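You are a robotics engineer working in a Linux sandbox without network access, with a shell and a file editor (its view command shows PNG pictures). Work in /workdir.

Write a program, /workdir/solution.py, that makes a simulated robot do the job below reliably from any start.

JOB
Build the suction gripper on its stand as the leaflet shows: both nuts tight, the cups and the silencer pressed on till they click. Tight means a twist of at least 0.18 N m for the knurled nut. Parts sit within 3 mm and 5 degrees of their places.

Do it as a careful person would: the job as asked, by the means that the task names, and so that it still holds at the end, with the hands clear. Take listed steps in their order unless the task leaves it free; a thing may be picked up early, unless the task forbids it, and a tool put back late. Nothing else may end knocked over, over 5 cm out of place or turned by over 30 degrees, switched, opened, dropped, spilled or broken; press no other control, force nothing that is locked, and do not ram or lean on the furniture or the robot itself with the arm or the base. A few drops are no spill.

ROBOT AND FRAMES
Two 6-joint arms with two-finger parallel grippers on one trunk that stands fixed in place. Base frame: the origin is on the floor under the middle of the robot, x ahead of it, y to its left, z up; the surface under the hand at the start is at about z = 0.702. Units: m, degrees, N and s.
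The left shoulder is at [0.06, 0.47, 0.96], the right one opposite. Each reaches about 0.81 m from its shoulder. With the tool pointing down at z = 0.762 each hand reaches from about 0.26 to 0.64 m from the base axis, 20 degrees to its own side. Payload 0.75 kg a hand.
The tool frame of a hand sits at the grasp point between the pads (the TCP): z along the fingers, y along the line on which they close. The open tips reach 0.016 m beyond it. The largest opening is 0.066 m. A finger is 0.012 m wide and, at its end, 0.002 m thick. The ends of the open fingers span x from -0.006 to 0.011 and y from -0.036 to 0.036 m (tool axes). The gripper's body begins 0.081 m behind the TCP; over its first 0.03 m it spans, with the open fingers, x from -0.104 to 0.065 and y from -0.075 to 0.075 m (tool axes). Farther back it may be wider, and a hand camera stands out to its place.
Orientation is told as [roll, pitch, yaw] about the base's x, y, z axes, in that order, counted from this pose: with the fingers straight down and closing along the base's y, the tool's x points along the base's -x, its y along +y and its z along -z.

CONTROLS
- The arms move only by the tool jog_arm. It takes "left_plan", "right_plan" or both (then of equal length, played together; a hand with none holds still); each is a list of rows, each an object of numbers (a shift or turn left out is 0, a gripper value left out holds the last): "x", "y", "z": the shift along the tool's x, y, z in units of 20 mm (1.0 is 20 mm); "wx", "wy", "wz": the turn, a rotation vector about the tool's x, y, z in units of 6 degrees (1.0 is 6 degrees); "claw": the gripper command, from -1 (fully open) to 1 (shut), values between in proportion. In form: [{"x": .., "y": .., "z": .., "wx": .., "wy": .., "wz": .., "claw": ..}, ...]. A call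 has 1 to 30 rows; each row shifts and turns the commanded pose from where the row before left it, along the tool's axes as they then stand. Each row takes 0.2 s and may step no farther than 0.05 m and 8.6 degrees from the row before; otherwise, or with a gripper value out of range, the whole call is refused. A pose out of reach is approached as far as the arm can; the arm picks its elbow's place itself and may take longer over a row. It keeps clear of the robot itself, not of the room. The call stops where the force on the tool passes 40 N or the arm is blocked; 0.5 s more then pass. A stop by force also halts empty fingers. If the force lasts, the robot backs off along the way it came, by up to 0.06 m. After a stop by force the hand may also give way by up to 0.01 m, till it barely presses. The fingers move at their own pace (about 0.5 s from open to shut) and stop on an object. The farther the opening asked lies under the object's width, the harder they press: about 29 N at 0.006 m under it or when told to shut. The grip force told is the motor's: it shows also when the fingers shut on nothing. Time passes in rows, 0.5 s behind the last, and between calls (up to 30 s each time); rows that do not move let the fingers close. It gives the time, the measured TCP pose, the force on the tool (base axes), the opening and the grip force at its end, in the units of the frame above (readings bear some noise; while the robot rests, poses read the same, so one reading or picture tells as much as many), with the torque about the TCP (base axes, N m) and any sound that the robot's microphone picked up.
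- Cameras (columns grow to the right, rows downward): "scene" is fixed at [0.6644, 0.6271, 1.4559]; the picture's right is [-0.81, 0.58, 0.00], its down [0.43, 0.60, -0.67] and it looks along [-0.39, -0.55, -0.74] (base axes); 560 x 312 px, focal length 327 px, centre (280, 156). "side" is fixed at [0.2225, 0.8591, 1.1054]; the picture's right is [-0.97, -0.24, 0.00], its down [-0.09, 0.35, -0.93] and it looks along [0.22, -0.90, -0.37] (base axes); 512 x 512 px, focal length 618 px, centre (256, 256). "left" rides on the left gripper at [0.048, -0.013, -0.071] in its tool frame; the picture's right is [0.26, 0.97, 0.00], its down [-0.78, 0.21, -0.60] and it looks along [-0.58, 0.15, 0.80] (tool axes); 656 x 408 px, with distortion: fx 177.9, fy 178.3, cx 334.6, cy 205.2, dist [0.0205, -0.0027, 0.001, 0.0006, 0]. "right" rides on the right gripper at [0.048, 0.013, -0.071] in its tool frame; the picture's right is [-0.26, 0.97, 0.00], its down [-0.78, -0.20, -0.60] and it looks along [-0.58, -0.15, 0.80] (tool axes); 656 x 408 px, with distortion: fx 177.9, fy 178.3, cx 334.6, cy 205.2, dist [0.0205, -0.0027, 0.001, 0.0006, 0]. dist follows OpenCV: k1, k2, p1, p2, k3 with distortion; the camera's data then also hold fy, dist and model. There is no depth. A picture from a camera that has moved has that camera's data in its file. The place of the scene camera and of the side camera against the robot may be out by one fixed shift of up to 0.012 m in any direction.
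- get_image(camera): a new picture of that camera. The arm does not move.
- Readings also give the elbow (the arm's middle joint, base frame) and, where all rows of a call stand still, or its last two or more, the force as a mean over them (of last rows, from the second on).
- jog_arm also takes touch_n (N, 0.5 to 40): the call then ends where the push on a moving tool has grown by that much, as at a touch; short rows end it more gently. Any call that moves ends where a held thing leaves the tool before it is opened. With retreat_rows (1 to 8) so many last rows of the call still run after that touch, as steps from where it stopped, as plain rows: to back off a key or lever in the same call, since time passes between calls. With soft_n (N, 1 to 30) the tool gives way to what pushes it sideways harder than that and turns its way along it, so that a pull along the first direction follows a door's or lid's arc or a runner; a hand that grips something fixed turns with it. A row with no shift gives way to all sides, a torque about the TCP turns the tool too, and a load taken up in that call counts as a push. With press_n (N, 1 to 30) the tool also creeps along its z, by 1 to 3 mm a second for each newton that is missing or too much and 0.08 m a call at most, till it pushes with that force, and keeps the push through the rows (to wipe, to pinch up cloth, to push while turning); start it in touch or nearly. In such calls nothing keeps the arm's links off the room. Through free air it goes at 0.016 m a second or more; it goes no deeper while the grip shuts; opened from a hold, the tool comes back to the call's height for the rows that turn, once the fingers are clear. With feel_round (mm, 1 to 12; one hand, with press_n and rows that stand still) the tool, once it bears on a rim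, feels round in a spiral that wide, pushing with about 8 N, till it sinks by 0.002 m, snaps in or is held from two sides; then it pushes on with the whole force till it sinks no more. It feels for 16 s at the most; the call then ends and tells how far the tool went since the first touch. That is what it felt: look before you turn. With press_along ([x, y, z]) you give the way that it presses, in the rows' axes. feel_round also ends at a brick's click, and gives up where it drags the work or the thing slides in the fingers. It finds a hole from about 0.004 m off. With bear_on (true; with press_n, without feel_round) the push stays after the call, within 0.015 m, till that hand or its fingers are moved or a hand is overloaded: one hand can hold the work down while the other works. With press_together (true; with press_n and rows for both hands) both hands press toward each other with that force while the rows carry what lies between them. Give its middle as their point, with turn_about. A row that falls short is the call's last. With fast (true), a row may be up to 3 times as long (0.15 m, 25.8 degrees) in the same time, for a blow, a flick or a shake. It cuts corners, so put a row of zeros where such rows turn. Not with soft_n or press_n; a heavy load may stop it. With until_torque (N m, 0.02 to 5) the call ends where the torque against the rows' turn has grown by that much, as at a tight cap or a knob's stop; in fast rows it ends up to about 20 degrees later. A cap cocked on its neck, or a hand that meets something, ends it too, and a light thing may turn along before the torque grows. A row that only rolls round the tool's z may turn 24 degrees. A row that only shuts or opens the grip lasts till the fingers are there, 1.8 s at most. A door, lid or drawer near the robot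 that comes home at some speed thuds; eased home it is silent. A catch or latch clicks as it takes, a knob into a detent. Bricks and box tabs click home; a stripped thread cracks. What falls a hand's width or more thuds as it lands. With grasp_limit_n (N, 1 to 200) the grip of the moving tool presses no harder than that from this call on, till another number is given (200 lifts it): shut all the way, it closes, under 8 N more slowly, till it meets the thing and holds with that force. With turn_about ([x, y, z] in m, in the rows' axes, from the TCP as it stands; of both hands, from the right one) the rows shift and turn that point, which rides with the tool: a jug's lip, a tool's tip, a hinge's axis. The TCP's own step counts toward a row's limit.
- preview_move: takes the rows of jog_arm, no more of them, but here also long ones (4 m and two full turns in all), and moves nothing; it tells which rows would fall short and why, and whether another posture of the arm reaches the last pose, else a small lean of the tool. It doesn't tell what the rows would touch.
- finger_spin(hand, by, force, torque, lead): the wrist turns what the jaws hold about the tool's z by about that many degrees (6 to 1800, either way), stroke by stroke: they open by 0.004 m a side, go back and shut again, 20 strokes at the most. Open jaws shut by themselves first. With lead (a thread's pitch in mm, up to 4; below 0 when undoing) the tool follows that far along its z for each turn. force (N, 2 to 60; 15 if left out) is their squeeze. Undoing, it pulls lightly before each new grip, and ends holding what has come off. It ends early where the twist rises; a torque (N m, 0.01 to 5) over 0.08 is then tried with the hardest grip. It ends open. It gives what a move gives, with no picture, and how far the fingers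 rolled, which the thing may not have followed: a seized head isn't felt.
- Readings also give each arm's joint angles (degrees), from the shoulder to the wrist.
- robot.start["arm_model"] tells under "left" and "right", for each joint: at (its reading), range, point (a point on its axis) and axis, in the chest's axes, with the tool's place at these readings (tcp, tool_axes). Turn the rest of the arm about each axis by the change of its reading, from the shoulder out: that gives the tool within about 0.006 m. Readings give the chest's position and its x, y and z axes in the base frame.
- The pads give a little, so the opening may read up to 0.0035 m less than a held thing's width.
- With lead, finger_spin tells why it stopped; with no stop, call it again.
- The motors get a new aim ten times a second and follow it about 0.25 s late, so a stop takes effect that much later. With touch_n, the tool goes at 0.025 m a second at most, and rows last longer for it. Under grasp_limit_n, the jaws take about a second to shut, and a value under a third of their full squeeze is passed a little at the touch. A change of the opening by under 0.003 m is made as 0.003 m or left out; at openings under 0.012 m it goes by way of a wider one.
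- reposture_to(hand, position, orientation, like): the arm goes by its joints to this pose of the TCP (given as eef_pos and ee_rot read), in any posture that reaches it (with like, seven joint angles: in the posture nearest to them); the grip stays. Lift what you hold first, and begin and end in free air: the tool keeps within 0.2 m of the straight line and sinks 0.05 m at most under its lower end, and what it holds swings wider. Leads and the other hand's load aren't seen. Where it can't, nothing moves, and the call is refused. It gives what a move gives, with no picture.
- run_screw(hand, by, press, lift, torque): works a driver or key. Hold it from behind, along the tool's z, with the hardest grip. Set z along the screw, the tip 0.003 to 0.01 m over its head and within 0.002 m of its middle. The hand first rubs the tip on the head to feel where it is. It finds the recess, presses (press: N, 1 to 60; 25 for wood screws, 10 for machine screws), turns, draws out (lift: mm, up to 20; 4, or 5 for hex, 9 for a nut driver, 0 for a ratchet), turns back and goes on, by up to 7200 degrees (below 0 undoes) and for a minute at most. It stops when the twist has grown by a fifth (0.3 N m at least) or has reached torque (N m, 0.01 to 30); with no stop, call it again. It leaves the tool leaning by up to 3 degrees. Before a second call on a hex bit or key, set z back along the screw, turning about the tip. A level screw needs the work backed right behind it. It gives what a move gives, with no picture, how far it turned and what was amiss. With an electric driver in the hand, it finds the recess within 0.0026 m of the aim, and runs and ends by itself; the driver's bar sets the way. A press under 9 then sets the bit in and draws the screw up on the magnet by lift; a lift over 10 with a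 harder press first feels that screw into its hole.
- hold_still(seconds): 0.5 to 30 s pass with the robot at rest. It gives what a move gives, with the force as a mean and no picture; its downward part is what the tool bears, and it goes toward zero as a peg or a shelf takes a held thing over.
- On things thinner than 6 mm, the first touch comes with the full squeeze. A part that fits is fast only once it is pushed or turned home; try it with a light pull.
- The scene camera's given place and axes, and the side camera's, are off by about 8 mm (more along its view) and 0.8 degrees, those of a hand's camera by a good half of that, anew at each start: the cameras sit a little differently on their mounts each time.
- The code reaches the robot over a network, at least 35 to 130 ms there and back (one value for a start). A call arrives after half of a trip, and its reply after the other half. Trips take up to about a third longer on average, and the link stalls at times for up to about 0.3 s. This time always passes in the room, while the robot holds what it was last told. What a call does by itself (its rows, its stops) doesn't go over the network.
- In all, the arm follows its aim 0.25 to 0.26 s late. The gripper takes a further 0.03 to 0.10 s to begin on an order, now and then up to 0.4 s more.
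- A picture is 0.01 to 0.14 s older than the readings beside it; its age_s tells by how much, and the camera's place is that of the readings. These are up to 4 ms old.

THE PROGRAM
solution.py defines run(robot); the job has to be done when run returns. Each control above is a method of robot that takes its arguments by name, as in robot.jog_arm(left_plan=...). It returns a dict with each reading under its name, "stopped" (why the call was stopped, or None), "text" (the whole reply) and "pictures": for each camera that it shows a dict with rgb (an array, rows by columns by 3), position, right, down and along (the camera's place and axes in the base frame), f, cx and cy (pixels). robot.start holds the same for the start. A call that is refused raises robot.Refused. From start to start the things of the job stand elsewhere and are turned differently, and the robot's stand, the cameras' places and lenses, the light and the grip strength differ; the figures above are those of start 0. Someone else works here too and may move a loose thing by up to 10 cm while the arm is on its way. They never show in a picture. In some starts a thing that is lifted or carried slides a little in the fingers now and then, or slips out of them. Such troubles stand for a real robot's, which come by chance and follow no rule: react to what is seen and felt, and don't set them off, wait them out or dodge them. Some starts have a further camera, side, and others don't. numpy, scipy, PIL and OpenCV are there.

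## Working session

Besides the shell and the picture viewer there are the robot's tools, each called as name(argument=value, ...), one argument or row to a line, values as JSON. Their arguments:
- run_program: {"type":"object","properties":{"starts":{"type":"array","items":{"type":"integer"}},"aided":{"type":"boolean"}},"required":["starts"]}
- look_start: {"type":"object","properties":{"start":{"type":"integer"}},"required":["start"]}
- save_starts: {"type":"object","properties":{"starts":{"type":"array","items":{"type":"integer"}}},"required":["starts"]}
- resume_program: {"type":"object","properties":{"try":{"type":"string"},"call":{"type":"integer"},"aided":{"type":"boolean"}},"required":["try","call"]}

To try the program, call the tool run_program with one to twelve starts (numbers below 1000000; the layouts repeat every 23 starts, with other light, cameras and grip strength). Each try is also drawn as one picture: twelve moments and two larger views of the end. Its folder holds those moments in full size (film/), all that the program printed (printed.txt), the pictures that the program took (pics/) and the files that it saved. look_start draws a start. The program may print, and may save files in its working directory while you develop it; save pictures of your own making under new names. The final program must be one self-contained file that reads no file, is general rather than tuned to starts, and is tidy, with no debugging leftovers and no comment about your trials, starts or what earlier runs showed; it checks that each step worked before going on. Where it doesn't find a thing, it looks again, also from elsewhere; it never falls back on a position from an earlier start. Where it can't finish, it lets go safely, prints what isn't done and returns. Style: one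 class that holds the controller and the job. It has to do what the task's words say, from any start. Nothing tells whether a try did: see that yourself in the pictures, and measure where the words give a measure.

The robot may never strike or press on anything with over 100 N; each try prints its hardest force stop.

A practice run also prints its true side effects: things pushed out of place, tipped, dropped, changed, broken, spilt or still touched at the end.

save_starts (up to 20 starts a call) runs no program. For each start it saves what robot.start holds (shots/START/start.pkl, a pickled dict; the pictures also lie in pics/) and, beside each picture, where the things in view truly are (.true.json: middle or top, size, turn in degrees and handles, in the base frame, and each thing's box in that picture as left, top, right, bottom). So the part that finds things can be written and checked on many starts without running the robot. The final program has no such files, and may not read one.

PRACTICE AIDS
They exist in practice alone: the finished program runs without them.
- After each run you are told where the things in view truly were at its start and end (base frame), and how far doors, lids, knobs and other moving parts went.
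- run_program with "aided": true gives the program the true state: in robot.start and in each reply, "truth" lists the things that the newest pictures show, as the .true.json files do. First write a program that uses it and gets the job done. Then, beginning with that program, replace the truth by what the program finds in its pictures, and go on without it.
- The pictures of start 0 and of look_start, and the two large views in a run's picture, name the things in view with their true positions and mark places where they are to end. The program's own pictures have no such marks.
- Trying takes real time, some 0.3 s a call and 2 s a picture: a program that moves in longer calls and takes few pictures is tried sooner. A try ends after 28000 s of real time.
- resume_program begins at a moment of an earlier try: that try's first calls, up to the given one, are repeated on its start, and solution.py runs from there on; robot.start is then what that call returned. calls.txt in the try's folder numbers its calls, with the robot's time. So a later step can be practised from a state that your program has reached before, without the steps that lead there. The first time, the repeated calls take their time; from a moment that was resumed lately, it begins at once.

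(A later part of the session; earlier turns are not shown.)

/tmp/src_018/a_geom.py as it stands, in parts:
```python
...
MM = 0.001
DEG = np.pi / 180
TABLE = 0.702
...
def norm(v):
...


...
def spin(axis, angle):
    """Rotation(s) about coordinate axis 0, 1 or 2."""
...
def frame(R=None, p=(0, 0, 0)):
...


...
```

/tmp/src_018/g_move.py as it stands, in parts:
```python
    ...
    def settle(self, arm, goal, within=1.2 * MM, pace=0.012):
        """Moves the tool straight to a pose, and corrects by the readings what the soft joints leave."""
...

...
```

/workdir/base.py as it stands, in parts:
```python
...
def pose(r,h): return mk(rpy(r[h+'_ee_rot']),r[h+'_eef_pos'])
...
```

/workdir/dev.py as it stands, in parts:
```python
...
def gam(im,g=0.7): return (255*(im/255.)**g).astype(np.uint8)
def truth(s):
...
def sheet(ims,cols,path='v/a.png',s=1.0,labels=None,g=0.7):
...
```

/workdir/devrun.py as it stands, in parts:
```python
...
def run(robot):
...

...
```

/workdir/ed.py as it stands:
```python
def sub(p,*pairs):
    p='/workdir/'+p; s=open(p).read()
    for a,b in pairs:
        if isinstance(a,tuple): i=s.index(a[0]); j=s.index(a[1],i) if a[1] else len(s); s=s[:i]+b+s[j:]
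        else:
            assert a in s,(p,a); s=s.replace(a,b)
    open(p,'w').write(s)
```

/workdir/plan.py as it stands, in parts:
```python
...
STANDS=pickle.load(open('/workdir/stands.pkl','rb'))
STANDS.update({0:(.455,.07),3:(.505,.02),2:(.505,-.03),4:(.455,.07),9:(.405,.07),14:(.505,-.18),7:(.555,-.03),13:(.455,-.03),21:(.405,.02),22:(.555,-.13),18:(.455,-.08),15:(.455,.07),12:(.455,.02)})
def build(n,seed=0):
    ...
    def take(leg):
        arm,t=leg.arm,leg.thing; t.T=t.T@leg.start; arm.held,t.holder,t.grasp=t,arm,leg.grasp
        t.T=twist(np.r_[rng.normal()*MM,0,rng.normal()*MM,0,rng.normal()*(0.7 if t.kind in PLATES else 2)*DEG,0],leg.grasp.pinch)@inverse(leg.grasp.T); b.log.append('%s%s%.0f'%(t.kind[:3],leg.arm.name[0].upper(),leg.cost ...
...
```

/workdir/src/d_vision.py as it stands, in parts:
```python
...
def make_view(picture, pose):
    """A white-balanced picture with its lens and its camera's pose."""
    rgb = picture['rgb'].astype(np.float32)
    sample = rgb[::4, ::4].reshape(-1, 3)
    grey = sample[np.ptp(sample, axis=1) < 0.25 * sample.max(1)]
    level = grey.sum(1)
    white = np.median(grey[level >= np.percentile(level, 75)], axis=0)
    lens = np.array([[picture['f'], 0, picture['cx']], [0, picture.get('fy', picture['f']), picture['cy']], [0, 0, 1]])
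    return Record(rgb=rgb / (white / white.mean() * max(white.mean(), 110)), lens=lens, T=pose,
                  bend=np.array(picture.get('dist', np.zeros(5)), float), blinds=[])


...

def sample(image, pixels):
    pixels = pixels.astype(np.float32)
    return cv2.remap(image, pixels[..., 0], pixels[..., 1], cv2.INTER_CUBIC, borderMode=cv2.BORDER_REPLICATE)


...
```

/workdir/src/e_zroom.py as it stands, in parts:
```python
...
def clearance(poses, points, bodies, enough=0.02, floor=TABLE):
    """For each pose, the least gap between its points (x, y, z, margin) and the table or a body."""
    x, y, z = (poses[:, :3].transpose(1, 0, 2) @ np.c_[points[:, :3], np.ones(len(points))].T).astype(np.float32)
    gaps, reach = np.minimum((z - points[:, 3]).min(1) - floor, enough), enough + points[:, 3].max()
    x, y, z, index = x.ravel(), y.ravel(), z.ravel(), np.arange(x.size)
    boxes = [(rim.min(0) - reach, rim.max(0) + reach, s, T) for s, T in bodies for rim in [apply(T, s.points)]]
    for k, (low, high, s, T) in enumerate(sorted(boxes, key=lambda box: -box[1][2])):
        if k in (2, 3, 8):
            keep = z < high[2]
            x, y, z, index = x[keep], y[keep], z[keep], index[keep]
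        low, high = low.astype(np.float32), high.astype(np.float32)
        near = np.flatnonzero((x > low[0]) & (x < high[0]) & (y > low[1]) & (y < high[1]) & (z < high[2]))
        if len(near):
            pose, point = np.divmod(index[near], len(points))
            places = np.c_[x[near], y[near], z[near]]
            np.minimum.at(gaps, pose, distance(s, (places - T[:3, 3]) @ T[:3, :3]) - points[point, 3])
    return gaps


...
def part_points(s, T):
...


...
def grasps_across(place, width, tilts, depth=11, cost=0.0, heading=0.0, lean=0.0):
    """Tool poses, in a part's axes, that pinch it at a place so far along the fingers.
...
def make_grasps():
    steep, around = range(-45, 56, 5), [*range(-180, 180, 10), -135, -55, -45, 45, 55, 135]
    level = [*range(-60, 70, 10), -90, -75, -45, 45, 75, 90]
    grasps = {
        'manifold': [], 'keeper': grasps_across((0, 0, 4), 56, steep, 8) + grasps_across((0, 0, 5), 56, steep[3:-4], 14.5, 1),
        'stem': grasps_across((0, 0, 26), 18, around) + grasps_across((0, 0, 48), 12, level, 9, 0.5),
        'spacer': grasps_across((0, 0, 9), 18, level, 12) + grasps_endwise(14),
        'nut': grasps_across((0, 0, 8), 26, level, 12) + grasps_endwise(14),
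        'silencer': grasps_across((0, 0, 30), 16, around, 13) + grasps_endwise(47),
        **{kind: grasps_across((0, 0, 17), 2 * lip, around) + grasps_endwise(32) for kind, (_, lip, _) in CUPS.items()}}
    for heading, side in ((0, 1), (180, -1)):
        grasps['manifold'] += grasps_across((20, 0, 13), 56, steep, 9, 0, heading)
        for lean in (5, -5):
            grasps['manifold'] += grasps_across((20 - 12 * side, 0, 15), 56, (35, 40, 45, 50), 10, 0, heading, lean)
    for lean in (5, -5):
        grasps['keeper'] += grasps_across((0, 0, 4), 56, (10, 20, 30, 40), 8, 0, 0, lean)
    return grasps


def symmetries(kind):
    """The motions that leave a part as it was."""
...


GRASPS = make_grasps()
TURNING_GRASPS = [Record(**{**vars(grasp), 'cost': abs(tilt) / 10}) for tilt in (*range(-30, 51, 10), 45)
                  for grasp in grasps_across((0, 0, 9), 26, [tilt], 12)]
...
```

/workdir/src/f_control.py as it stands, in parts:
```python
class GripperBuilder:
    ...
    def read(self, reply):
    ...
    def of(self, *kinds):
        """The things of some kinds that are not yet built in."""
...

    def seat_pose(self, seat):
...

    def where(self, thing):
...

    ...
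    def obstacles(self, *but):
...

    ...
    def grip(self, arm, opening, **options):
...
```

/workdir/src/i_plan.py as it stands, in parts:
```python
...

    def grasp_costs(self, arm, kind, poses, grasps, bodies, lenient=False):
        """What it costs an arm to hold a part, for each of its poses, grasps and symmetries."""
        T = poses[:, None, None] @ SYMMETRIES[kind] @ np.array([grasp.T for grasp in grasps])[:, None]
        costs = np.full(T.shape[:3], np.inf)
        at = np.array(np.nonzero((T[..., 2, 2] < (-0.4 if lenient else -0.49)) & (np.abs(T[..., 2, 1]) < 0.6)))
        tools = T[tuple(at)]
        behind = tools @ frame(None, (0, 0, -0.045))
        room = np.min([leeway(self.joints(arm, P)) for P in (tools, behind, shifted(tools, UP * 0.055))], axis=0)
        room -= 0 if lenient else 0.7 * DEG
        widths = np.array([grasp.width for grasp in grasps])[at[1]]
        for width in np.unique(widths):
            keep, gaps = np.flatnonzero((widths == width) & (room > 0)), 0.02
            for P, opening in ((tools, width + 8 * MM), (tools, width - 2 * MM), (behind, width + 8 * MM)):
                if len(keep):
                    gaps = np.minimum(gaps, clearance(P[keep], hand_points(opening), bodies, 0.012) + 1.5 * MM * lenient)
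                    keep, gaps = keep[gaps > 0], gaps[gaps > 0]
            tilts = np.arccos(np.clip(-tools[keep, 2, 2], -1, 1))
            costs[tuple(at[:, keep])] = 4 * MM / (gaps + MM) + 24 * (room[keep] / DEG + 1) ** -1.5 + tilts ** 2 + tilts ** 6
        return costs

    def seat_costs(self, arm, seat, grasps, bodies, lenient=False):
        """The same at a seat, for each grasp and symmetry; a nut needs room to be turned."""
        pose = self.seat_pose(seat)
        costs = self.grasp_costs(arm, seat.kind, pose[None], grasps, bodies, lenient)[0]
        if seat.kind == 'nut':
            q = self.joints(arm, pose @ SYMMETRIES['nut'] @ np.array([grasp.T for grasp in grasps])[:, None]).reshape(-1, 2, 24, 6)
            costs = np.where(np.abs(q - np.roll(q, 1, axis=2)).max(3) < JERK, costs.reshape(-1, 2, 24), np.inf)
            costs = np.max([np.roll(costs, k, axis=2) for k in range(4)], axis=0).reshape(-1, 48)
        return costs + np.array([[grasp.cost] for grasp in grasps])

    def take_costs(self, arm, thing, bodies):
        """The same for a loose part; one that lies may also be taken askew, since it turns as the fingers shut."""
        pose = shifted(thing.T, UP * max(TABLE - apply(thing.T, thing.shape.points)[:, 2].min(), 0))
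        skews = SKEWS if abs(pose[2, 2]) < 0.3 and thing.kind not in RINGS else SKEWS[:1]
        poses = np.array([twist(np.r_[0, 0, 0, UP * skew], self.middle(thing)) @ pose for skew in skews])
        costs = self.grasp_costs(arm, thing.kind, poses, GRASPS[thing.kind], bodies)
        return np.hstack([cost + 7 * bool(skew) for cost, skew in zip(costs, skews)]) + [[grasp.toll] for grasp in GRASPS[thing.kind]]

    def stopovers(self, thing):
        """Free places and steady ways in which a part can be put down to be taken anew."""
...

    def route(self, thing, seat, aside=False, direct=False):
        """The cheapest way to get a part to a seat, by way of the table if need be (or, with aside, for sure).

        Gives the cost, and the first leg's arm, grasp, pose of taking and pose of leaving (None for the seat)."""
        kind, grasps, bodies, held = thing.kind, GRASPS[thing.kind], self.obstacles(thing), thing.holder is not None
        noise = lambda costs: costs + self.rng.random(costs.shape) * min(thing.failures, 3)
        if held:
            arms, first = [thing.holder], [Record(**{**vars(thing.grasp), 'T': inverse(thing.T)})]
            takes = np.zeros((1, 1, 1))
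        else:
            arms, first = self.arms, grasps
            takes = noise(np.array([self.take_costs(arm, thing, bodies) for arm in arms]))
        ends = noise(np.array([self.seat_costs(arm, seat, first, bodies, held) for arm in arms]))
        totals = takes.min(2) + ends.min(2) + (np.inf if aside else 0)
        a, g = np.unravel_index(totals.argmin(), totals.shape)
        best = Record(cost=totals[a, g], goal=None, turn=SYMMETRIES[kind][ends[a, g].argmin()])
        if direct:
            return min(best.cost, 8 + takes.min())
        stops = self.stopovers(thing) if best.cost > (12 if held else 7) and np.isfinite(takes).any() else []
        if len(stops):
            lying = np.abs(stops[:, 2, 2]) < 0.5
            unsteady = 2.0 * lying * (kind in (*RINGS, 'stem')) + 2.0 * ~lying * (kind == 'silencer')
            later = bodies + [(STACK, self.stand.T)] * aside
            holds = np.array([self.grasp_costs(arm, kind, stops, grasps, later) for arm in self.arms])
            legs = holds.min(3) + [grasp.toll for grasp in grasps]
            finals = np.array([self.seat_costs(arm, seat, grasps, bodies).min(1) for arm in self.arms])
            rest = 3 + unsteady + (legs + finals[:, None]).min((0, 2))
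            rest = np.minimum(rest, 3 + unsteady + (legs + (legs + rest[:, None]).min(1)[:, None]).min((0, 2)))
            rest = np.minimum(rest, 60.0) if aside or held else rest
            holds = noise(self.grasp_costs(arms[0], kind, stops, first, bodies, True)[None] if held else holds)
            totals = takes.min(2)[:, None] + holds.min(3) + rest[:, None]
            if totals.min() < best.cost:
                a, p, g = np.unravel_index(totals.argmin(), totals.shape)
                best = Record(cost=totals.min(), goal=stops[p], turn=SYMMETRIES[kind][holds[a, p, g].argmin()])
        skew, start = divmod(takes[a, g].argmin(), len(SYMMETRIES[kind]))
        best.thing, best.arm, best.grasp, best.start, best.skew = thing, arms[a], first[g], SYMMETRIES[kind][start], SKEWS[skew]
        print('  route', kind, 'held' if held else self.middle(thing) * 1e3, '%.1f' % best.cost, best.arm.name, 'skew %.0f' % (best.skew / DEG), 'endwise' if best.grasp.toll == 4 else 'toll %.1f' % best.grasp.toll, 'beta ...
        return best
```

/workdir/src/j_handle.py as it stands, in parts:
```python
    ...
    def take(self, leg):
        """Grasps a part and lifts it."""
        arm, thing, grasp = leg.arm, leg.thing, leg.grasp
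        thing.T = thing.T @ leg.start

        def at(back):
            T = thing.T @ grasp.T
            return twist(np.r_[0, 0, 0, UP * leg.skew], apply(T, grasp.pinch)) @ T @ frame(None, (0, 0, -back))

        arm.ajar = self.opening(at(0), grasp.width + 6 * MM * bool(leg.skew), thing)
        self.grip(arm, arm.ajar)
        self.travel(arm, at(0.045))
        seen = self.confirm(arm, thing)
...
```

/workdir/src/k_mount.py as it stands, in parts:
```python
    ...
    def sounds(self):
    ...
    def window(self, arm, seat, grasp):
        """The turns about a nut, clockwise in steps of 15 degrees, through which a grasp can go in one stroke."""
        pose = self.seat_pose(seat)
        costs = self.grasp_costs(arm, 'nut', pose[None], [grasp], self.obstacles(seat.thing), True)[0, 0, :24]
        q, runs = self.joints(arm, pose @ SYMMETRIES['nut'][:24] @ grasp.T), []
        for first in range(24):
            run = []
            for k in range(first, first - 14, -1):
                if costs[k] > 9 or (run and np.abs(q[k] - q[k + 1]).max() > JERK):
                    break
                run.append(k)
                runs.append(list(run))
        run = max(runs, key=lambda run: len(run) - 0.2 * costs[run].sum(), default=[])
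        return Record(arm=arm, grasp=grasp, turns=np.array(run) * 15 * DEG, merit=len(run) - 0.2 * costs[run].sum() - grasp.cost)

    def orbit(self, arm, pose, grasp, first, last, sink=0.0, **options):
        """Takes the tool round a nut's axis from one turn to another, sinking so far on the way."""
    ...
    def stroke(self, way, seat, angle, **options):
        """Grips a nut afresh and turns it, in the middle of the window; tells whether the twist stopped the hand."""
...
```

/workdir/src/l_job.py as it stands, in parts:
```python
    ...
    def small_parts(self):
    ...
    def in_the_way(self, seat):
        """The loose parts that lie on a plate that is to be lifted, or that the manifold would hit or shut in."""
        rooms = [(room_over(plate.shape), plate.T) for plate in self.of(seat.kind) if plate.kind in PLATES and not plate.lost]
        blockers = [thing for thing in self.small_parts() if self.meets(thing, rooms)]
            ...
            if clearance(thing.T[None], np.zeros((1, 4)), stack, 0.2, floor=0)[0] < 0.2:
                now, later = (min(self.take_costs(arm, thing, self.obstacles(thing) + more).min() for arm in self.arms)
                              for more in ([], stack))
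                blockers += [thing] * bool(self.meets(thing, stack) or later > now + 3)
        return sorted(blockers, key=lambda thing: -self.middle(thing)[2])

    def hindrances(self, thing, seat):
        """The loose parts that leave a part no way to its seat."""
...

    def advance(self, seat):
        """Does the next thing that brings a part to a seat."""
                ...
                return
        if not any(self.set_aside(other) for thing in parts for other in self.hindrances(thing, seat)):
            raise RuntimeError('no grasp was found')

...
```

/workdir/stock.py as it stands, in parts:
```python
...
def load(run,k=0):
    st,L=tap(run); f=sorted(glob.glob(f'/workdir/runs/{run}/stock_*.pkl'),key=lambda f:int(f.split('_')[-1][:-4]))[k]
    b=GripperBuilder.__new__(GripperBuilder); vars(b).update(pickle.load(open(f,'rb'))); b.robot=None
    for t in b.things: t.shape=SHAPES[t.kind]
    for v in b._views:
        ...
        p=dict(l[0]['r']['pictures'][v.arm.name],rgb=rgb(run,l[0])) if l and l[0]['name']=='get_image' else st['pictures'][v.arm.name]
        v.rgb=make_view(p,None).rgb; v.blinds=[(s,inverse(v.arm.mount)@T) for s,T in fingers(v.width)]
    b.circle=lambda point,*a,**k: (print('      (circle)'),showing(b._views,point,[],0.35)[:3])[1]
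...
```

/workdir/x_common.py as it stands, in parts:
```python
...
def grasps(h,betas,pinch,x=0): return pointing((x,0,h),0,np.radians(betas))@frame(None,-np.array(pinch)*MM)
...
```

```bash
cd /workdir; grep -n "\.rgb" src/*.py vdev.py rerun.py | cut -c1-170; sed -n 1,20p src/a_geom.py; cat vdev.py | head -30; ls runs | tr '\n' ' '; python3 - <<'E'
import subprocess,resource
for c in (['python3','plan.py','6'],['python3','stock.py','017_start3']):
    r=subprocess.run(c,capture_output=True,text=True); print(r.stdout[-300:],r.stderr[-300:]); print(resource.getrusage(resource.RUSAGE_CHILDREN).ru_maxrss/1e3)
E
```

```text
src/d_vision.py:47:    height, width = view.rgb.shape[:2]
src/d_vision.py:112:    colours = sum(sample(view.rgb, across + k * along) for k in (-1, 0, 1)) / 3
src/d_zfind.py:10:    return Record(rgb=sample(cv2.GaussianBlur(view.rgb, (0, 0), 0.8), pixels), places=places,
src/d_zfind.py:21:    grey = np.log(np.maximum(top.rgb[..., 1], 0.05))
src/d_zfind.py:88:    height, width = view.rgb.shape[:2]
src/d_zfind.py:96:    soft = cv2.GaussianBlur(view.rgb.astype(np.float32), (0, 0), 0.8)
vdev.py:10:    im=np.clip(view.rgb*190,0,255).astype(np.uint8)
vdev.py:69:    return np.clip(sample(v.rgb,uv)*190*in_picture(v,uv)[...,None],0,255).astype(np.uint8)
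vdev.py:75:        d=norm(P-v.T[:3,3])**2/(v.T[2,3]-z)+9*(hid|~in_picture(v,uv)); m=d<best; out[m]=sample(v.rgb,uv)[m]; best[m]=d[m]
"""Build the suction gripper on its stand, as the leaflet shows."""
from itertools import product
from types import SimpleNamespace as Record

import cv2
import numpy as np

cv2.setNumThreads(1)
MM = 0.001
DEG = np.pi / 180
TABLE = 0.702
UP = np.array([0.0, 0.0, 1.0])


# ---------------------------------------------------------------- rigid motions

def unit(v):
    return v / np.maximum(np.linalg.norm(v, axis=-1, keepdims=True), 1e-12)


import os,sys,time,pickle,glob,json
os.environ.setdefault('OMP_NUM_THREADS','1'); os.environ.setdefault('OPENBLAS_NUM_THREADS','1')
for f in sorted(glob.glob('/workdir/src/[a-e]_*.py')): exec(compile(open(f).read(),f,'exec'))
from dev import sheet,log,gam,truth,loadpic
np.set_printoptions(suppress=True,linewidth=220,precision=2)
def rpose(r,h):
    a=np.array(r[h+'_ee_rot'])*DEG; return frame(spin(2,a[2])@spin(1,a[1])@spin(0,a[0])@np.diag([-1.,1,-1]),r[h+'_eef_pos'])
def draw(view,bodies,others=[],s=3,crop=True,edges=None,pad=12):
    e=edges or visible_edges(view,bodies,others)
    im=np.clip(view.rgb*190,0,255).astype(np.uint8)
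    lo,hi=np.zeros(2,int),np.array(im.shape[1::-1])
    if crop and len(e.pixels): lo=np.maximum(e.pixels.min(0)-pad,0).astype(int); hi=np.minimum(e.pixels.max(0)+pad,hi).astype(int)
    if s>20: s=s/max(hi-lo)
    im=cv2.resize(im[lo[1]:hi[1],lo[0]:hi[0]],None,fx=s,fy=s,interpolation=cv2.INTER_CUBIC)
    for i,u in enumerate(e.pixels):
        ok=e.found[i] if hasattr(e,'found') else True
        cv2.circle(im,tuple(np.rint(((u-lo+.5)*s-.5)*8).astype(int)),8,(0,255,0) if ok else (255,0,255),-1,cv2.LINE_AA,3)
    return im
def blinds(mount,w):
    return [(FINGERS[s],inverse(mount)@frame(None,(0,s*w/2,0))) for s in(1,-1)]
def mounts(L):
    out={}
    for h in('left','right'):
        its=[l for l in L if l['kind']=='pic' and l['tag']=='claw' and l['h']==h and l['r'][h+'_grip_width']>0.02]
        M0=inverse(rpose(its[0]['r'],h))@camera_pose(its[0]['pic']); M=M0; cov=spread(4,.4)
        for l in its:
            v=make_view(l['pic'],M); w=l['r'][h+'_grip_width']
            r=fit(v,[(FINGERS[s],frame(None,(0,s*w/2,0))) for s in(1,-1)],[],M[:3,3],cov)
            if r.share>.8: M=inverse(r.motion)@M; cov=r.cov*1.5
        out[h]=M
003_start0 004_start0 004_start19 004_start4 005_start0 005_start8 006_start0 006_start1 006_start10 006_start11 006_start2 006_start3 006_start4 006_start5 006_start6 006_start7 006_start8 006_start9 007_start0 007_start4 007_start7 007_start9 008_start4 009_start0 009_start9 010_start4 011_start1 011_start10 011_start2 011_start25 011_start32 011_start4 011_start9 012_start1 012_start2 012_start32 012_start4 013_start9 014_start10 014_start7 014_start9 015_start10 015_start9 016_start10 016_start14 016_start3 017_start10 017_start14 017_start3 018_start3 019_start3 020_start3 6 (0.555, np.float64(0.02)) FAIL 9 keeper too many tries (no grasp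 was found) cpu 99 redR8 v manL12l(45) steL2(28) steL3(37) steL5(47) steL2(17) steL2(33) steL3(42) spaL3(19) spaL9 v spaR3(18) ! ! ! ! ! ! ! ! ! ! ! ! ! ! ! ! ! !
 
387.204
fold 1.00/227 q1.04 [-0.2  1.6 -0.6  0.1 -0.1 -0. ]
      manifold 0.97/253 q0.95 [ 0.2  0.3 -0.7 -0.  -0.1 -0.1]
      manifold 0.98/268 q0.95 [ 0.5 -0.   0.1 -0.1 -0.  -0. ]
      manifold 0.99/190 q0.99 [ 0.3  0.4 -1.6 -0.   0.  -0.1]
      manifold 0.94/151 q0.69 [-0.3  0.7 -1.1  0.1  0.1 -0.1]
 s", line 464, in find_plates
  File "cls", line 428, in review
  File "cls", line 41, in read
    G=[l for l in L if l['name']=='get_image']
        ^^^^^^^^^^^^^^^^
  File "cls", line 49, in hear
    def tpose(t):
            ^^^^^
AttributeError: 'GripperBuilder' object has no attribute 'snapped'

387.204
```

```bash
cd /workdir; python3 - <<'E'
from ed import sub
sub('src/d_vision.py',
('''    """A white-balanced picture with its lens and its camera's pose."""
    rgb = picture['rgb'].astype(np.float32)
    sample = rgb[::4, ::4].reshape(-1, 3)
''','''    """A picture with its white balance, its lens and its camera's pose."""
    sample = picture['rgb'][::4, ::4].reshape(-1, 3).astype(np.float32)
'''),
("return Record(rgb=rgb / (white / white.mean() * max(white.mean(), 110)), lens=lens, T=pose,","return Record(rgb=picture['rgb'], gain=white.mean() / white / max(white.mean(), 110), lens=lens, T=pose,"),
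("    colours = sum(sample(view.rgb, across + k * along) for k in (-1, 0, 1)) / 3\n","    rgb = view.rgb.astype(np.float32)\n    colours = sum(sample(rgb, across + k * along) for k in (-1, 0, 1)) / 3 * view.gain\n"),
("def sample(image, pixels):",'''def softened(view):
    return cv2.GaussianBlur(view.rgb.astype(np.float32) * view.gain, (0, 0), 0.8).astype(np.float32)


def sample(image, pixels):'''))
sub('src/d_zfind.py',("sample(cv2.GaussianBlur(view.rgb, (0, 0), 0.8), pixels)","sample(softened(view), pixels)"),("soft = cv2.GaussianBlur(view.rgb.astype(np.float32), (0, 0), 0.8)","soft = softened(view)"))
sub('src/e_zroom.py',('''or a body."""
    x, y, z =''','''or a body."""
    if len(poses) > 1000:
        return np.concatenate([clearance(some, points, bodies, enough, floor) for some in np.array_split(poses, 2)])
    x, y, z ='''))
sub('vdev.py',('view.rgb*190','view.rgb*view.gain*190'),('sample(v.rgb,uv)*190','sample(v.rgb,uv)*v.gain*190'),('sample(v.rgb,uv)[m]','(sample(v.rgb,uv)*v.gain)[m]'))
sub('stock.py',("v.rgb=make_view(p,None).rgb;","v.rgb=p['rgb']; v.gain=make_view(p,None).gain;"),("b.robot=None\n","b.robot=None; b.snapped=False\n    for s in b.seats: s.proud=getattr(s,'proud',0)\n"))
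E
cat >> devrun.py <<'E'

def true_nut(b, seat):
    p = b.seat_pose(seat)[:3, 3]
    return [(t['yaw'], t['foot_top_z'][0]) for t in b.robot.truth or [] if 'nut' in t['name'] and norm(np.array(t['centre']) - p) < 0.03]
PROBE = False
def probe(b, way, seat):
    if not (PROBE and seat.done): return
    print('  PROBE')
    for torque in (0.26, 0.32): b.stroke(way, seat, 30 * DEG, until_torque=torque)
    for _ in range(2): b.stroke(way, seat, 44 * DEG, fast=True)
    for torque in (0.26, 0.34): b.stroke(way, seat, 44 * DEG, fast=True, until_torque=torque)
    b.stroke(way, seat, 30 * DEG)
    arm = way.arm
    if way.grasp.cost == 0:
        b.orbit(arm, b.where(seat.thing), way.grasp.T, way.now, way.turns.mean())
        b.settle(arm, b.where(seat.thing) @ frame(spin(2, way.turns.mean())) @ way.grasp.T, 1.2 * MM, 0.006)
        r0 = b.reply
        for torque in (0.22, 0.35):
            b.read(b.robot.finger_spin(hand=arm.name, by=60, force=60, torque=torque, lead=1)); print('   SPIN', torque, true_nut(b, seat), b.sounds())
        r = b.reply; b.read(b.robot.reposture_to(hand=arm.name, position=r[arm.name + '_eef_pos'], orientation=r[arm.name + '_ee_rot'], like=None) if 0 else b.robot.reposture_to(hand=arm.name, position=r[arm.name + '_eef_pos'], orientation=r[arm.name + '_ee_rot']))
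        arm.command = arm.q.copy(); b.grip(arm, arm.ajar)
E
python3 - <<'E'
import subprocess,resource
for c in (['python3','stock.py','017_start3'],['python3','plan.py','2']):
    r=subprocess.run(c,capture_output=True,text=True); print(r.stdout[-300:],r.stderr[-300:]); print(resource.getrusage(resource.RUSAGE_CHILDREN).ru_maxrss/1e3)
E
grep -n "reposture" e*.py base.py | head -5 | cut -c1-250
```

```text
m 265 [497.74 302.43 732.73] tilt 1
  found spacer [497.74 302.43 732.73] axis [ 0.01 -0.    1.  ] q 0.91
    spacer hint 0.25 [506. 352. 740.] 4 False q 1.00 m 256 [502.62 350.34 732.01] tilt 1
  found spacer [502.62 350.34 732.01] axis [0.01 0.   1.  ] q 1.00
missing ['nut'] cpu 68.31416702270508
 
176.38
2 (0.505, -0.03) FAIL 15 green too many tries (there is no place for the part as it is held) cpu 13 manL8 v manR3(30) steL2(28) steL3(37) steL6(53) steL2(20) steL3(31) steL4(43) spaL3(21) spaL8 v spaR3(9) keeR5(26) nutR9 v nutL3(17)w150/20 nutR7(50)w195/0 greR4(48) redR2(32) oraR4(53) greR11 !
 
176.38
e2.py:20:    r=robot.reposture_to(hand='right',position=[0.4,-0.2,0.9],orientation=[0,-20,20]); print(r['text'][:60],r['right_eef_pos'],r['right_ee_rot'],e.r['time_s'])
e2.py:21:    r=robot.reposture_to(hand='right',position=[0.4,-0.2,0.9],orientation=[0,-20,20]); print(r['text'][:60],r['right_eef_pos'],r['right_ee_rot'])
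e2.py:22:    r=robot.reposture_to(hand='right',position=[0.4,-0.2,0.89],orientation=[0,-20,20]); print(r['text'][:60],r['right_eef_pos'],r['right_ee_rot'])
```

```bash
cd /workdir; (timeout 280 python3 why.py 6 7 2 > /tmp/w1.txt 2>&1 &) ; timeout 280 python3 why.py 8 21 16 > /tmp/w2.txt 2>&1; sleep 15; cut -c1-330 /tmp/w1.txt /tmp/w2.txt
```

```text
8 (0.505, np.float64(-0.03)) 15 redR2(20) oraR4(45) ! ! ! ! ! !
green [ 539. -159.  713.] axis [0.17 0.98 0.05] x [ 0.01  0.05 -1.  ] seat [488.   20.  799.3]
  left all take  | seat -60:4 -50:3 -40:4 -30:4 -20:4 -10:4 10:9 20:1 30:1 40:1 50:2 60:3 -55:3 -45:3 45:2 55:2
  left none take  | seat -60:4 -50:3 -40:4 -30:4 -20:3 -10:4 10:8 20:1 30:1 40:1 50:2 60:3 -55:3 -45:3 45:1 55:2
  right all take  | seat -60:4 -50:3 -40:4 -30:4 -20:5 20:3 30:1 40:1 50:2 60:3 -55:3 -45:4 45:2 55:2
  right none take -130:2 -120:2 -110:1 -100:1 -90:2 -80:3 -70:11 70:11 80:3 90:2 100:1 110:1 120:2 130:2 135:2 e:5 e:5 | seat -60:4 -50:3 -40:4 -30:4 -20:4 20:2 30:1 40:1 50:2 60:3 -55:3 -45:3 45:1 55:2
  stops 104
21 (0.405, 0.02) 15 redR3(45) oraR4(42) ! ! ! ! ! !
green [210.   1. 713.] axis [ 0.19 -0.98  0.05] x [ 0.01 -0.05 -1.  ] seat [388.   70.  799.3]
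  left all take  | seat -60:7 -50:4 -40:4 -30:4 -20:3 -10:2 0:1 10:1 20:1 30:1 40:1 50:2 60:5 -55:5 -45:4 45:1 55:3
  left none take -130:10 -120:9 -110:4 -100:3 -90:2 -80:3 -70:4 70:2 80:1 90:1 100:1 110:4 120:9 130:9 135:10 e:5 e:5 | seat -60:3 -50:3 -40:3 -30:4 -20:3 -10:2 0:1 10:1 20:1 30:1 40:1 50:2 60:3 -55:3 -45:3 45:1 55:2
  right all take  | seat -50:10 -40:4 -30:4 -20:4 20:1 30:1 40:1 50:2 -55:8 -45:6 45:2 55:6
  right none take -110:4 -100:1 -90:1 -80:1 -70:1 -60:2 -50:2 -40:6 50:2 60:2 70:1 80:1 90:1 100:1 110:3 120:14 -55:2 -45:2 45:2 55:2 e:5 e:5 | seat -60:4 -50:3 -40:4 -30:4 -20:4 20:1 30:1 40:1 50:2 60:3 -55:3 -45:3 45:1 55:2
  stops 104
16 (0.505, np.float64(0.02)) 17 greR4(44) redR2(30) ! ! ! ! ! !
orange [585. -57. 718.] axis [ 0. -0. -1.] x [-0.91  0.4  -0.  ] seat [488.  -30.  799.3]
  left all take  | seat -60:4 -50:4 -40:4 -30:5 -20:7 20:8 30:1 40:2 50:2 60:3 -55:4 -45:4 45:2 55:3
  left none take  | seat -60:4 -50:3 -40:4 -30:4 -20:6 20:8 30:1 40:1 50:2 60:3 -55:3 -45:3 45:1 55:2
  right all take  | seat -60:4 -50:3 -40:4 -30:4 -20:4 -10:3 10:3 20:1 30:1 40:1 50:2 60:3 -55:3 -45:4 45:2 55:3
  right none take -150:3 -140:2 -130:4 140:2 150:3 -135:3 135:5 | seat -60:4 -50:3 -40:4 -30:4 -20:3 -10:3 10:2 20:1 30:1 40:1 50:2 60:3 -55:3 -45:3 45:1 55:2
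  stops 104
```

```bash
cd /workdir; python3 - <<'E'
from ed import sub
sub('src/d_vision.py',("    rgb = view.rgb.astype(np.float32)\n    colours = sum(sample(rgb, across + k * along) for k in (-1, 0, 1)) / 3 * view.gain\n","    colours = np.mean([sample(view.rgb, across + k * along) for k in (-1, 0, 1)], axis=0) * view.gain\n"))
E
cut -c1-330 /tmp/w1.txt; python3 - <<'E'
from vdev import *
import pickle
S=pickle.load(open('stands.pkl','rb')); print({k:tuple(np.round(v,3)) for k,v in S.items()})
for n in (8,21,16,7,6,2):
    print(n,[(t['name'][:3],t['centre'],t['tilt'],t['yaw']) for t in truth(n) if 'cup' in t['name'] or 'keep' in t['name']])
ims=[]
for n in (8,21,16,7,6,2):
    st=pickle.load(open(f'shots/{n}/start.pkl','rb')); im=st['pictures']['right']['rgb']; ims.append(gam(im[:260,60:600]))
sheet(ims,2,'v/a.png',1.4)
E
```

```text
6 (0.555, np.float64(0.02)) 9 v spaR3(18) ! ! ! ! ! !
keeper [ 571. -260.  720.] axis [0. 0. 1.] x [0.99 0.1  0.  ] seat [555.  20. 768.]
  left all take  | seat -45:10 -40:16 40:25 45:10 30:11 40:5
  left none take  | seat -45:9 -40:14 40:23 45:8 50:7 55:8 30:8 40:3
  right all take -40:11 -30:4 -25:1 -20:1 -15:1 -10:1 -5:1 0:1 5:1 10:1 15:1 20:1 25:1 30:3 40:9 -30:4 -25:1 -20:1 -15:1 -10:1 -5:1 0:1 5:1 10:1 15:1 20:1 25:1 30:3 35:21 10:4 20:4 30:5 40:6 10:4 20:5 | seat 
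  right none take -40:9 -30:4 -25:1 -20:1 -15:1 -10:1 -5:1 0:1 5:1 10:1 15:1 20:1 25:1 30:3 40:9 -30:4 -25:1 -20:1 -15:1 -10:1 -5:1 0:1 5:1 10:1 15:1 20:1 25:1 30:3 35:21 10:4 20:4 30:5 40:6 10:4 20:5 | seat 
  stops 289
7 (0.555, -0.03) 17 greR4(44) redR2(25) ! ! ! ! ! !
orange [587. -78. 722.] axis [-0.69 -0.73  0.05] x [-0.04 -0.04 -1.  ] seat [538.  -80.  799.3]
  left all take  | seat 
  left none take  | seat -60:4 -50:4 -40:7 40:12 50:3 60:4 -55:4 -45:4 45:2 55:3
  right all take  | seat -60:4 -50:3 -40:4 -30:4 -20:4 -10:4 10:4 20:1 30:1 40:1 50:2 60:3 -55:3 -45:4 45:2 55:3
  right none take -70:9 -60:2 -50:2 -40:2 -30:13 40:12 50:2 60:2 70:10 80:16 -55:2 -45:2 45:10 55:1 | seat -60:4 -50:3 -40:3 -30:4 -20:3 -10:4 10:4 20:1 30:1 40:1 50:2 60:3 -55:3 -45:3 45:1 55:2
  stops 104
2 (0.505, -0.03) 15 v nutL3(17)w150/20 nutR7(50)w195/0 greR4(48) redR2(32) oraR4(53) greR11 !
green [ 386.14 -147.37  938.39] axis [0.74 0.   0.68] x [ 0.68  0.   -0.74] seat [488.   20.  799.3]
  left all take  | seat -60:4 -50:3 -40:4 -30:4 -20:4 -10:5 10:9 20:1 30:1 40:1 50:2 60:3 -55:3 -45:3 45:2 55:2
  left none take -90:2 -80:1 -70:1 -60:1 -50:1 -40:1 -30:1 -20:1 -10:1 0:2 10:1 20:1 30:1 40:1 50:1 60:1 70:1 80:1 90:2 100:3 -55:1 -45:1 45:1 55:1 | seat -60:4 -50:3 -40:4 -30:4 -20:3 -10:4 10:8 20:1 30:1 40:1 50:2 60:3 -55:3 -45:3 45:1 55:2
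  right all take  | seat -60:4 -50:3 -40:4 -30:4 -20:5 20:3 30:1 40:1 50:2 60:3 -55:3 -45:4 45:2 55:2
  right none take -90:2 -80:1 -70:1 -60:1 -50:1 -40:1 -30:1 -20:1 -10:1 0:2 10:1 20:1 30:1 40:1 50:1 60:1 70:1 80:1 90:2 100:3 -55:1 -45:1 45:1 55:1 | seat -60:4 -50:3 -40:4 -30:4 -20:4 20:2 30:1 40:1 50:2 60:3 -55:3 -45:3 45:1 55:2
  stops 104
{0: (np.float64(0.455), np.float64(0.12)), 1: (np.float64(0.505), np.float64(0.07)), 2: (np.float64(0.505), np.float64(-0.03)), 3: (np.float64(0.555), np.float64(0.02)), 4: (np.float64(0.455), np.float64(0.07)), 5: (np.float64(0.555), np.float64(-0.03)), 6: (np.float64(0.555), np.float64(0.02)), 7: (np.float64(0.555), np.float64(0.02)), 8: (np.float64(0.505), np.float64(-0.03)), 9: (np.float64(0.355), np.float64(0.07)), 10: (np.float64(0.455), np.float64(-0.08)), 11: (np.float64(0.455), np.float64(-0.08)), 12: (np.float64(0.455), np.float64(0.02)), 13: (np.float64(0.405), np.float64(-0.03)), 14: (np.float64(0.455), np.float64(-0.23)), 15: (np.float64(0.405), np.float64(0.07)), 16: (np.float64(0.505), np.float64(0.02)), 17: (np.float64(0.555), np.float64(0.12)), 18: (np.float64(0.455), np.float64(-0.03)), 19: (np.float64(0.455), np.float64(0.07)), 20: (np.float64(0.505), np.float64(0.02)), 21: (np.float64(0.405), np.float64(0.02)), 22: (np.float64(0.605), np.float64(-0.08))}
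8 [('kee', [0.49, -0.225, 0.72], 0, -6.0), ('gre', [0.334, -0.177, 0.713], 87, -91.0), ('gre', [0.539, -0.159, 0.713], 87, -76.0), ('red', [0.316, -0.331, 0.718], 0, 171.0), ('red', [0.431, -0.132, 0.718], 0, -175.0), ('ora', [0.393, -0.164, 0.712], 87, -150.0), ('ora', [0.329, -0.362, 0.712], 87, 114.0)]
21 [('kee', [0.395, -0.23, 0.72], 0, -3.0), ('gre', [0.21, 0.001, 0.713], 87, 150.0), ('gre', [0.262, -0.349, 0.718], 180, 156.0), ('red', [0.35, -0.088, 0.719], 97, -95.0), ('red', [0.212, -0.374, 0.718], 0, -163.0), ('ora', [0.362, -0.146, 0.716], 104, -93.0), ('ora', [0.268, -0.267, 0.712], 87, -107.0)]
16 [('kee', [0.49, -0.222, 0.72], 0, 0.0), ('gre', [0.333, -0.331, 0.713], 87, -176.0), ('gre', [0.5, -0.076, 0.723], 87, 50.0), ('red', [0.308, -0.112, 0.718], 0, -107.0), ('red', [0.45, -0.14, 0.718], 0, -116.0), ('ora', [0.585, -0.057, 0.718], 180, 3.0), ('ora', [0.365, -0.096, 0.712], 87, -111.0)]
7 [('kee', [0.532, -0.285, 0.72], 0, -3.0), ('gre', [0.418, -0.217, 0.713], 87, -140.0), ('gre', [0.596, -0.409, 0.729], 87, 102.0), ('red', [0.363, -0.402, 0.718], 0, 39.0), ('red', [0.582, -0.199, 0.718], 0, 158.0), ('ora', [0.437, -0.185, 0.712], 87, -98.0), ('ora', [0.587, -0.078, 0.722], 87, 142.0)]
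6 [('kee', [0.571, -0.26, 0.72], 0, 6.0), ('gre', [0.408, -0.171, 0.713], 87, -121.0), ('gre', [0.47, -0.128, 0.713], 87, -130.0), ('red', [0.492, -0.063, 0.718], 0, -164.0), ('red', [0.563, -0.061, 0.728], 0, 107.0), ('ora', [0.646, -0.401, 0.728], 87, -78.0), ('ora', [0.362, -0.308, 0.712], 87, 148.0)]
2 [('kee', [0.49, -0.272, 0.72], 0, 0.0), ('gre', [0.312, -0.161, 0.713], 87, 165.0), ('gre', [0.478, -0.322, 0.718], 180, 100.0), ('red', [0.442, -0.206, 0.718], 0, 75.0), ('red', [0.327, -0.407, 0.718], 0, -164.0), ('ora', [0.526, -0.379, 0.728], 87, 95.0), ('ora', [0.476, -0.383, 0.728], 87, 67.0)]
```

View /workdir/v/a.png

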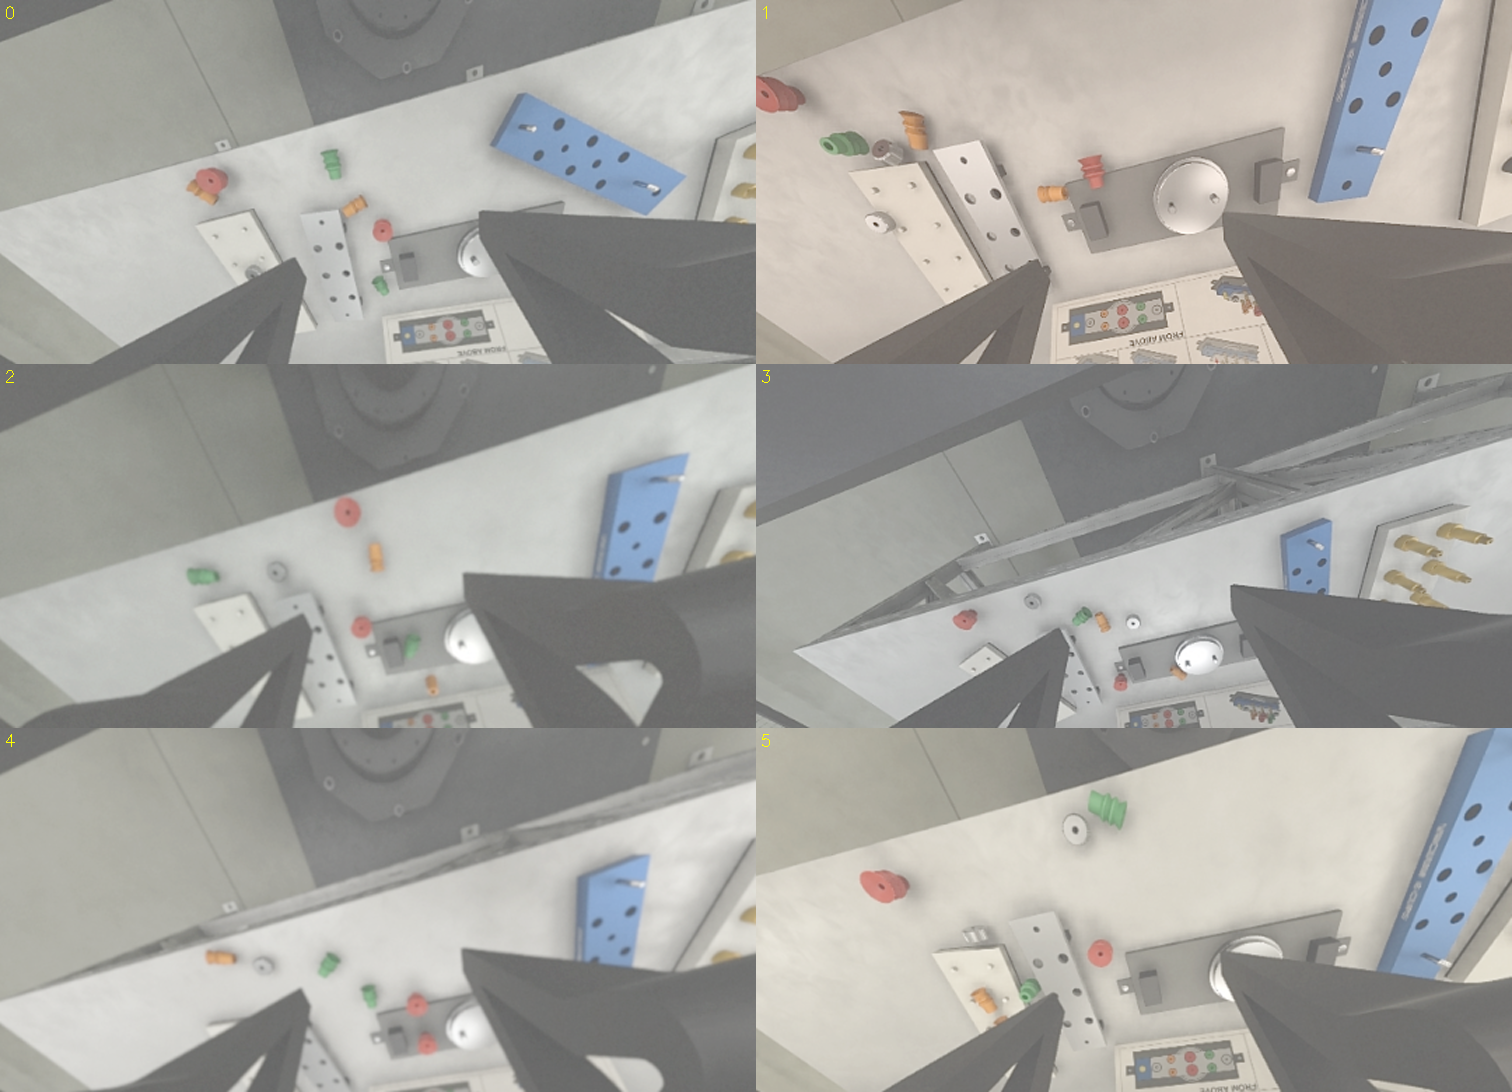

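```bash
cd /workdir; python3 - <<'E'
from ed import sub
sub('src/e_zroom.py',
("grasps_across((0, 0, 5), 56, steep[3:-4], 14.5, 1),","grasps_across((0, 0, 5), 56, steep[:-2], 14.5, 1),"),
("grasps['keeper'] += grasps_across((0, 0, 4), 56, (10, 20, 30, 40), 8, 0, 0, lean)","grasps['keeper'] += grasps_across((0, 0, 4), 56, (10, 20, 30, 40, 45), 8, 0, 0, lean)\n        grasps['keeper'] += grasps_across((0, 0, 6), 56, (30, 35, 40, 45), 14.5, 1, 0, lean)"))
sub('src/i_plan.py',
('''bodies, lenient=False):
        """What it costs an arm to hold a part, for each of its poses, grasps and symmetries."""''','''bodies, lenient=0):
        """What it costs an arm to hold a part, for each of its poses, grasps and symmetries; lenient cuts the margins."""'''),
('def seat_costs(self, arm, seat, grasps, bodies, lenient=False):','def seat_costs(self, arm, seat, grasps, bodies, lenient=0):'),
('def take_costs(self, arm, thing, bodies):','def take_costs(self, arm, thing, bodies, lenient=0):'),
('poses, GRASPS[thing.kind], bodies)','poses, GRASPS[thing.kind], bodies, lenient)'),
('def route(self, thing, seat, aside=False, direct=False):','def route(self, thing, seat, aside=False, direct=False, lenient=0):'),
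('self.take_costs(arm, thing, bodies) for','self.take_costs(arm, thing, bodies, lenient) for'),
('self.seat_costs(arm, seat, first, bodies, held)','self.seat_costs(arm, seat, first, bodies, held + lenient)'),
('kind, stops, grasps, later) for','kind, stops, grasps, later, lenient) for'),
('self.seat_costs(arm, seat, grasps, bodies).min(1)','self.seat_costs(arm, seat, grasps, bodies, lenient).min(1)'),
('kind, stops, first, bodies, True)','kind, stops, first, bodies, 1 + lenient)'),
('''        stops = self.stopovers(thing) if best.cost > (12 if held else 7) and np.isfinite(takes).any() else []
''','''        stops = self.stopovers(thing) if best.cost > (12 if held else 7) and np.isfinite(takes).any() else []
        if held and lenient > 1:
            stops = np.array([*stops, thing.origin])
'''),
('[0, 0, :24]','[0, 0, :24]') if 0 else ('''        skew, start = divmod(''','''        if np.isinf(best.cost) and lenient < 2:
            return self.route(thing, seat, aside, lenient=lenient + 1)
        skew, start = divmod('''),
("print('  route', kind,","print('  route' + '!' * lenient, kind,"))
sub('src/j_handle.py',("        thing.T = thing.T @ leg.start\n","        thing.origin = thing.T = thing.T @ leg.start\n"))
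sub('src/l_job.py',("self.take_costs(arm, thing, self.obstacles(thing) + more).min()","self.take_costs(arm, thing, self.obstacles(thing) + more, 1).min()"),("later > now + 3)","later > min(now + 3, 12))"),
(('    def hindrances(','    def advance('),'''    def hindrances(self, thing):
        """The loose parts that lie so near a part that they may keep the fingers off it."""
        rim = part_points(thing.shape, np.eye(4))
        gaps = [(clearance(self.where(thing)[None], rim, [(other.shape, other.T)], 0.06, floor=0)[0], other)
                for other in self.small_parts() if other is not thing and other.holder is None]
        return [other for gap, other in sorted(gaps, key=lambda pair: pair[0]) if gap < 0.05]

'''),('self.hindrances(thing, seat)','self.hindrances(thing)'))
sub('plan.py',("t.T=t.T@leg.start;","t.origin=t.T=t.T@leg.start;"),("12:(.455,.02)}","12:(.455,.02),8:(.505,.02)}"))
E
cat > win.py <<'E'
from plan import *
b=build(3); b.seats[0].thing=b.manifold; b.manifold.seat=b.seats[0]
for s in b.seats[1:10]: t=b.of(s.kind)[0]; t.seat=s; s.thing=t
for t in b.of(*GRASPS,'rack','board','feet'): t.lost=True
for x,y in ((.555,-.13),(.555,.12),(.555,.02),(.555,-.03),(.555,.07),(.555,-.08),(.605,-.08)):
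    b.stand.T=frame(spin(2,-np.pi/2),(x,y,TABLE)); b.leaflet.T=b.stand.T@frame(None,(0.02,0.11,0)); b.manifold.T=b.stand.T@b.seats[0].offset
    for seat in b.seats[10:12]:
        w=max((b.window(a,seat,g) for a in b.arms for g in TURNING_GRASPS),key=lambda w:w.merit)
        print(b.seat_pose(seat)[:2,3],w.arm.name,'w',15*len(w.turns)-15,'beta',w.grasp.cost*10,'seat',[np.round(b.seat_costs(a,seat,GRASPS['nut'],b.obstacles(),l).min(),1) for l in (0,1) for a in b.arms])
        if len(w.turns)<4:
            for a in b.arms:
                for g in TURNING_GRASPS[3:]:
                    c=b.grasp_costs(a,'nut',b.seat_pose(seat)[None],[g],b.obstacles(),1)[0,0,:24]; c0=b.grasp_costs(a,'nut',b.seat_pose(seat)[None],[g],[],1)[0,0,:24]
                    if np.isfinite(c0).any(): print('   ',a.name,g.cost*10,' '.join('%.0f/%.0f'%(u,v) for u,v in zip(c,c0) if v<99))
E
python3 win.py
```

```text
[ 0.56 -0.04] left w -15 beta 0.0 seat [np.float64(9.4), np.float64(8.7), np.float64(6.5), np.float64(5.8)]
    left 40.0 3/3 3/2 3/3
    left 50.0 4/4 3/3 3/2 5/4
    left 45.0 6/6 3/2 3/3 3/2 10/9
    right 20.0 6/5 2/2 2/2 4/3
    right 30.0 2/2 inf/1 2/1 2/1 inf/1 2/1 5/4
    right 40.0 8/7 2/1 inf/1 3/2 inf/2 inf/1 3/1 inf/2
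    right 50.0 6/5 3/2 inf/2 inf/2 inf/2 inf/2
    right 45.0 6/5 2/2 inf/1 8/6 inf/2 4/2 inf/2
[ 0.56 -0.22] right w 195 beta 0.0 seat [np.float64(inf), np.float64(1.5), np.float64(inf), np.float64(1.2)]
[0.56 0.21] left w 195 beta 0.0 seat [np.float64(1.5), np.float64(inf), np.float64(1.2), np.float64(inf)]
[0.56 0.03] left w -15 beta 0.0 seat [np.float64(inf), np.float64(5.6), np.float64(inf), np.float64(4.3)]
    left 20.0 13/12 5/4 6/6
    left 30.0 2/1 inf/1 2/1 2/1 inf/1 3/3
    left 40.0 inf/3 4/1 inf/1 inf/2 3/2 inf/1 2/2
    left 50.0 inf/3 inf/2 inf/3 inf/20 inf/2 3/2
    left 45.0 inf/2 4/2 inf/2 6/4 inf/1 2/2
    right 40.0 9/9 2/2 2/2 2/2 8/7
    right 50.0 3/3 3/3 3/3 3/3
    right 45.0 4/3 2/2 4/3 2/2 4/3
[0.56 0.11] left w 135 beta 20.0 seat [np.float64(1.7), np.float64(inf), np.float64(1.3), np.float64(inf)]
[ 0.56 -0.07] right w 75 beta 20.0 seat [np.float64(inf), np.float64(2.0), np.float64(inf), np.float64(1.5)]
[0.56 0.06] left w 90 beta 30.0 seat [np.float64(2.1), np.float64(inf), np.float64(1.6), np.float64(inf)]
[ 0.56 -0.12] right w 135 beta 20.0 seat [np.float64(inf), np.float64(1.7), np.float64(inf), np.float64(1.3)]
[0.56 0.16] left w 180 beta 10.0 seat [np.float64(1.6), np.float64(inf), np.float64(1.2), np.float64(inf)]
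[ 0.56 -0.02] right w 60 beta 30.0 seat [np.float64(inf), np.float64(2.7), np.float64(inf), np.float64(2.1)]
[0.56 0.01] left w -15 beta 0.0 seat [np.float64(3.1), np.float64(inf), np.float64(2.4), np.float64(inf)]
    left 30.0 3/3 2/1 2/1 2/1 3/2
    left 40.0 12/11 2/2 2/1 2/2 2/1 2/1 4/3
    left 50.0 5/4 3/2 3/3 6/6 2/2 3/3
    left 45.0 5/5 2/2 2/2 3/2 2/2 3/3
    right 30.0 3/3 3/2 inf/3
    right 40.0 inf/2 3/1 inf/1 inf/1 4/2
    right 50.0 11/10 inf/2 inf/3 inf/3 inf/2
    right 45.0 inf/2 4/2 inf/9 inf/2 4/2
[ 0.56 -0.17] right w 195 beta 0.0 seat [np.float64(inf), np.float64(1.6), np.float64(inf), np.float64(1.2)]
[0.6  0.01] left w -15 beta 0.0 seat [np.float64(6.2), np.float64(inf), np.float64(4.7), np.float64(inf)]
    left 40.0 5/5 3/2 3/3
    left 50.0 3/3 6/6 4/3
    left 45.0 3/3 3/2 3/2 4/4
    right 40.0 inf/12
    right 50.0 inf/18 inf/3 inf/4
    right 45.0 6/4 inf/3 inf/8
[ 0.6  -0.17] right w 120 beta 20.0 seat [np.float64(inf), np.float64(1.8), np.float64(inf), np.float64(1.4)]
```

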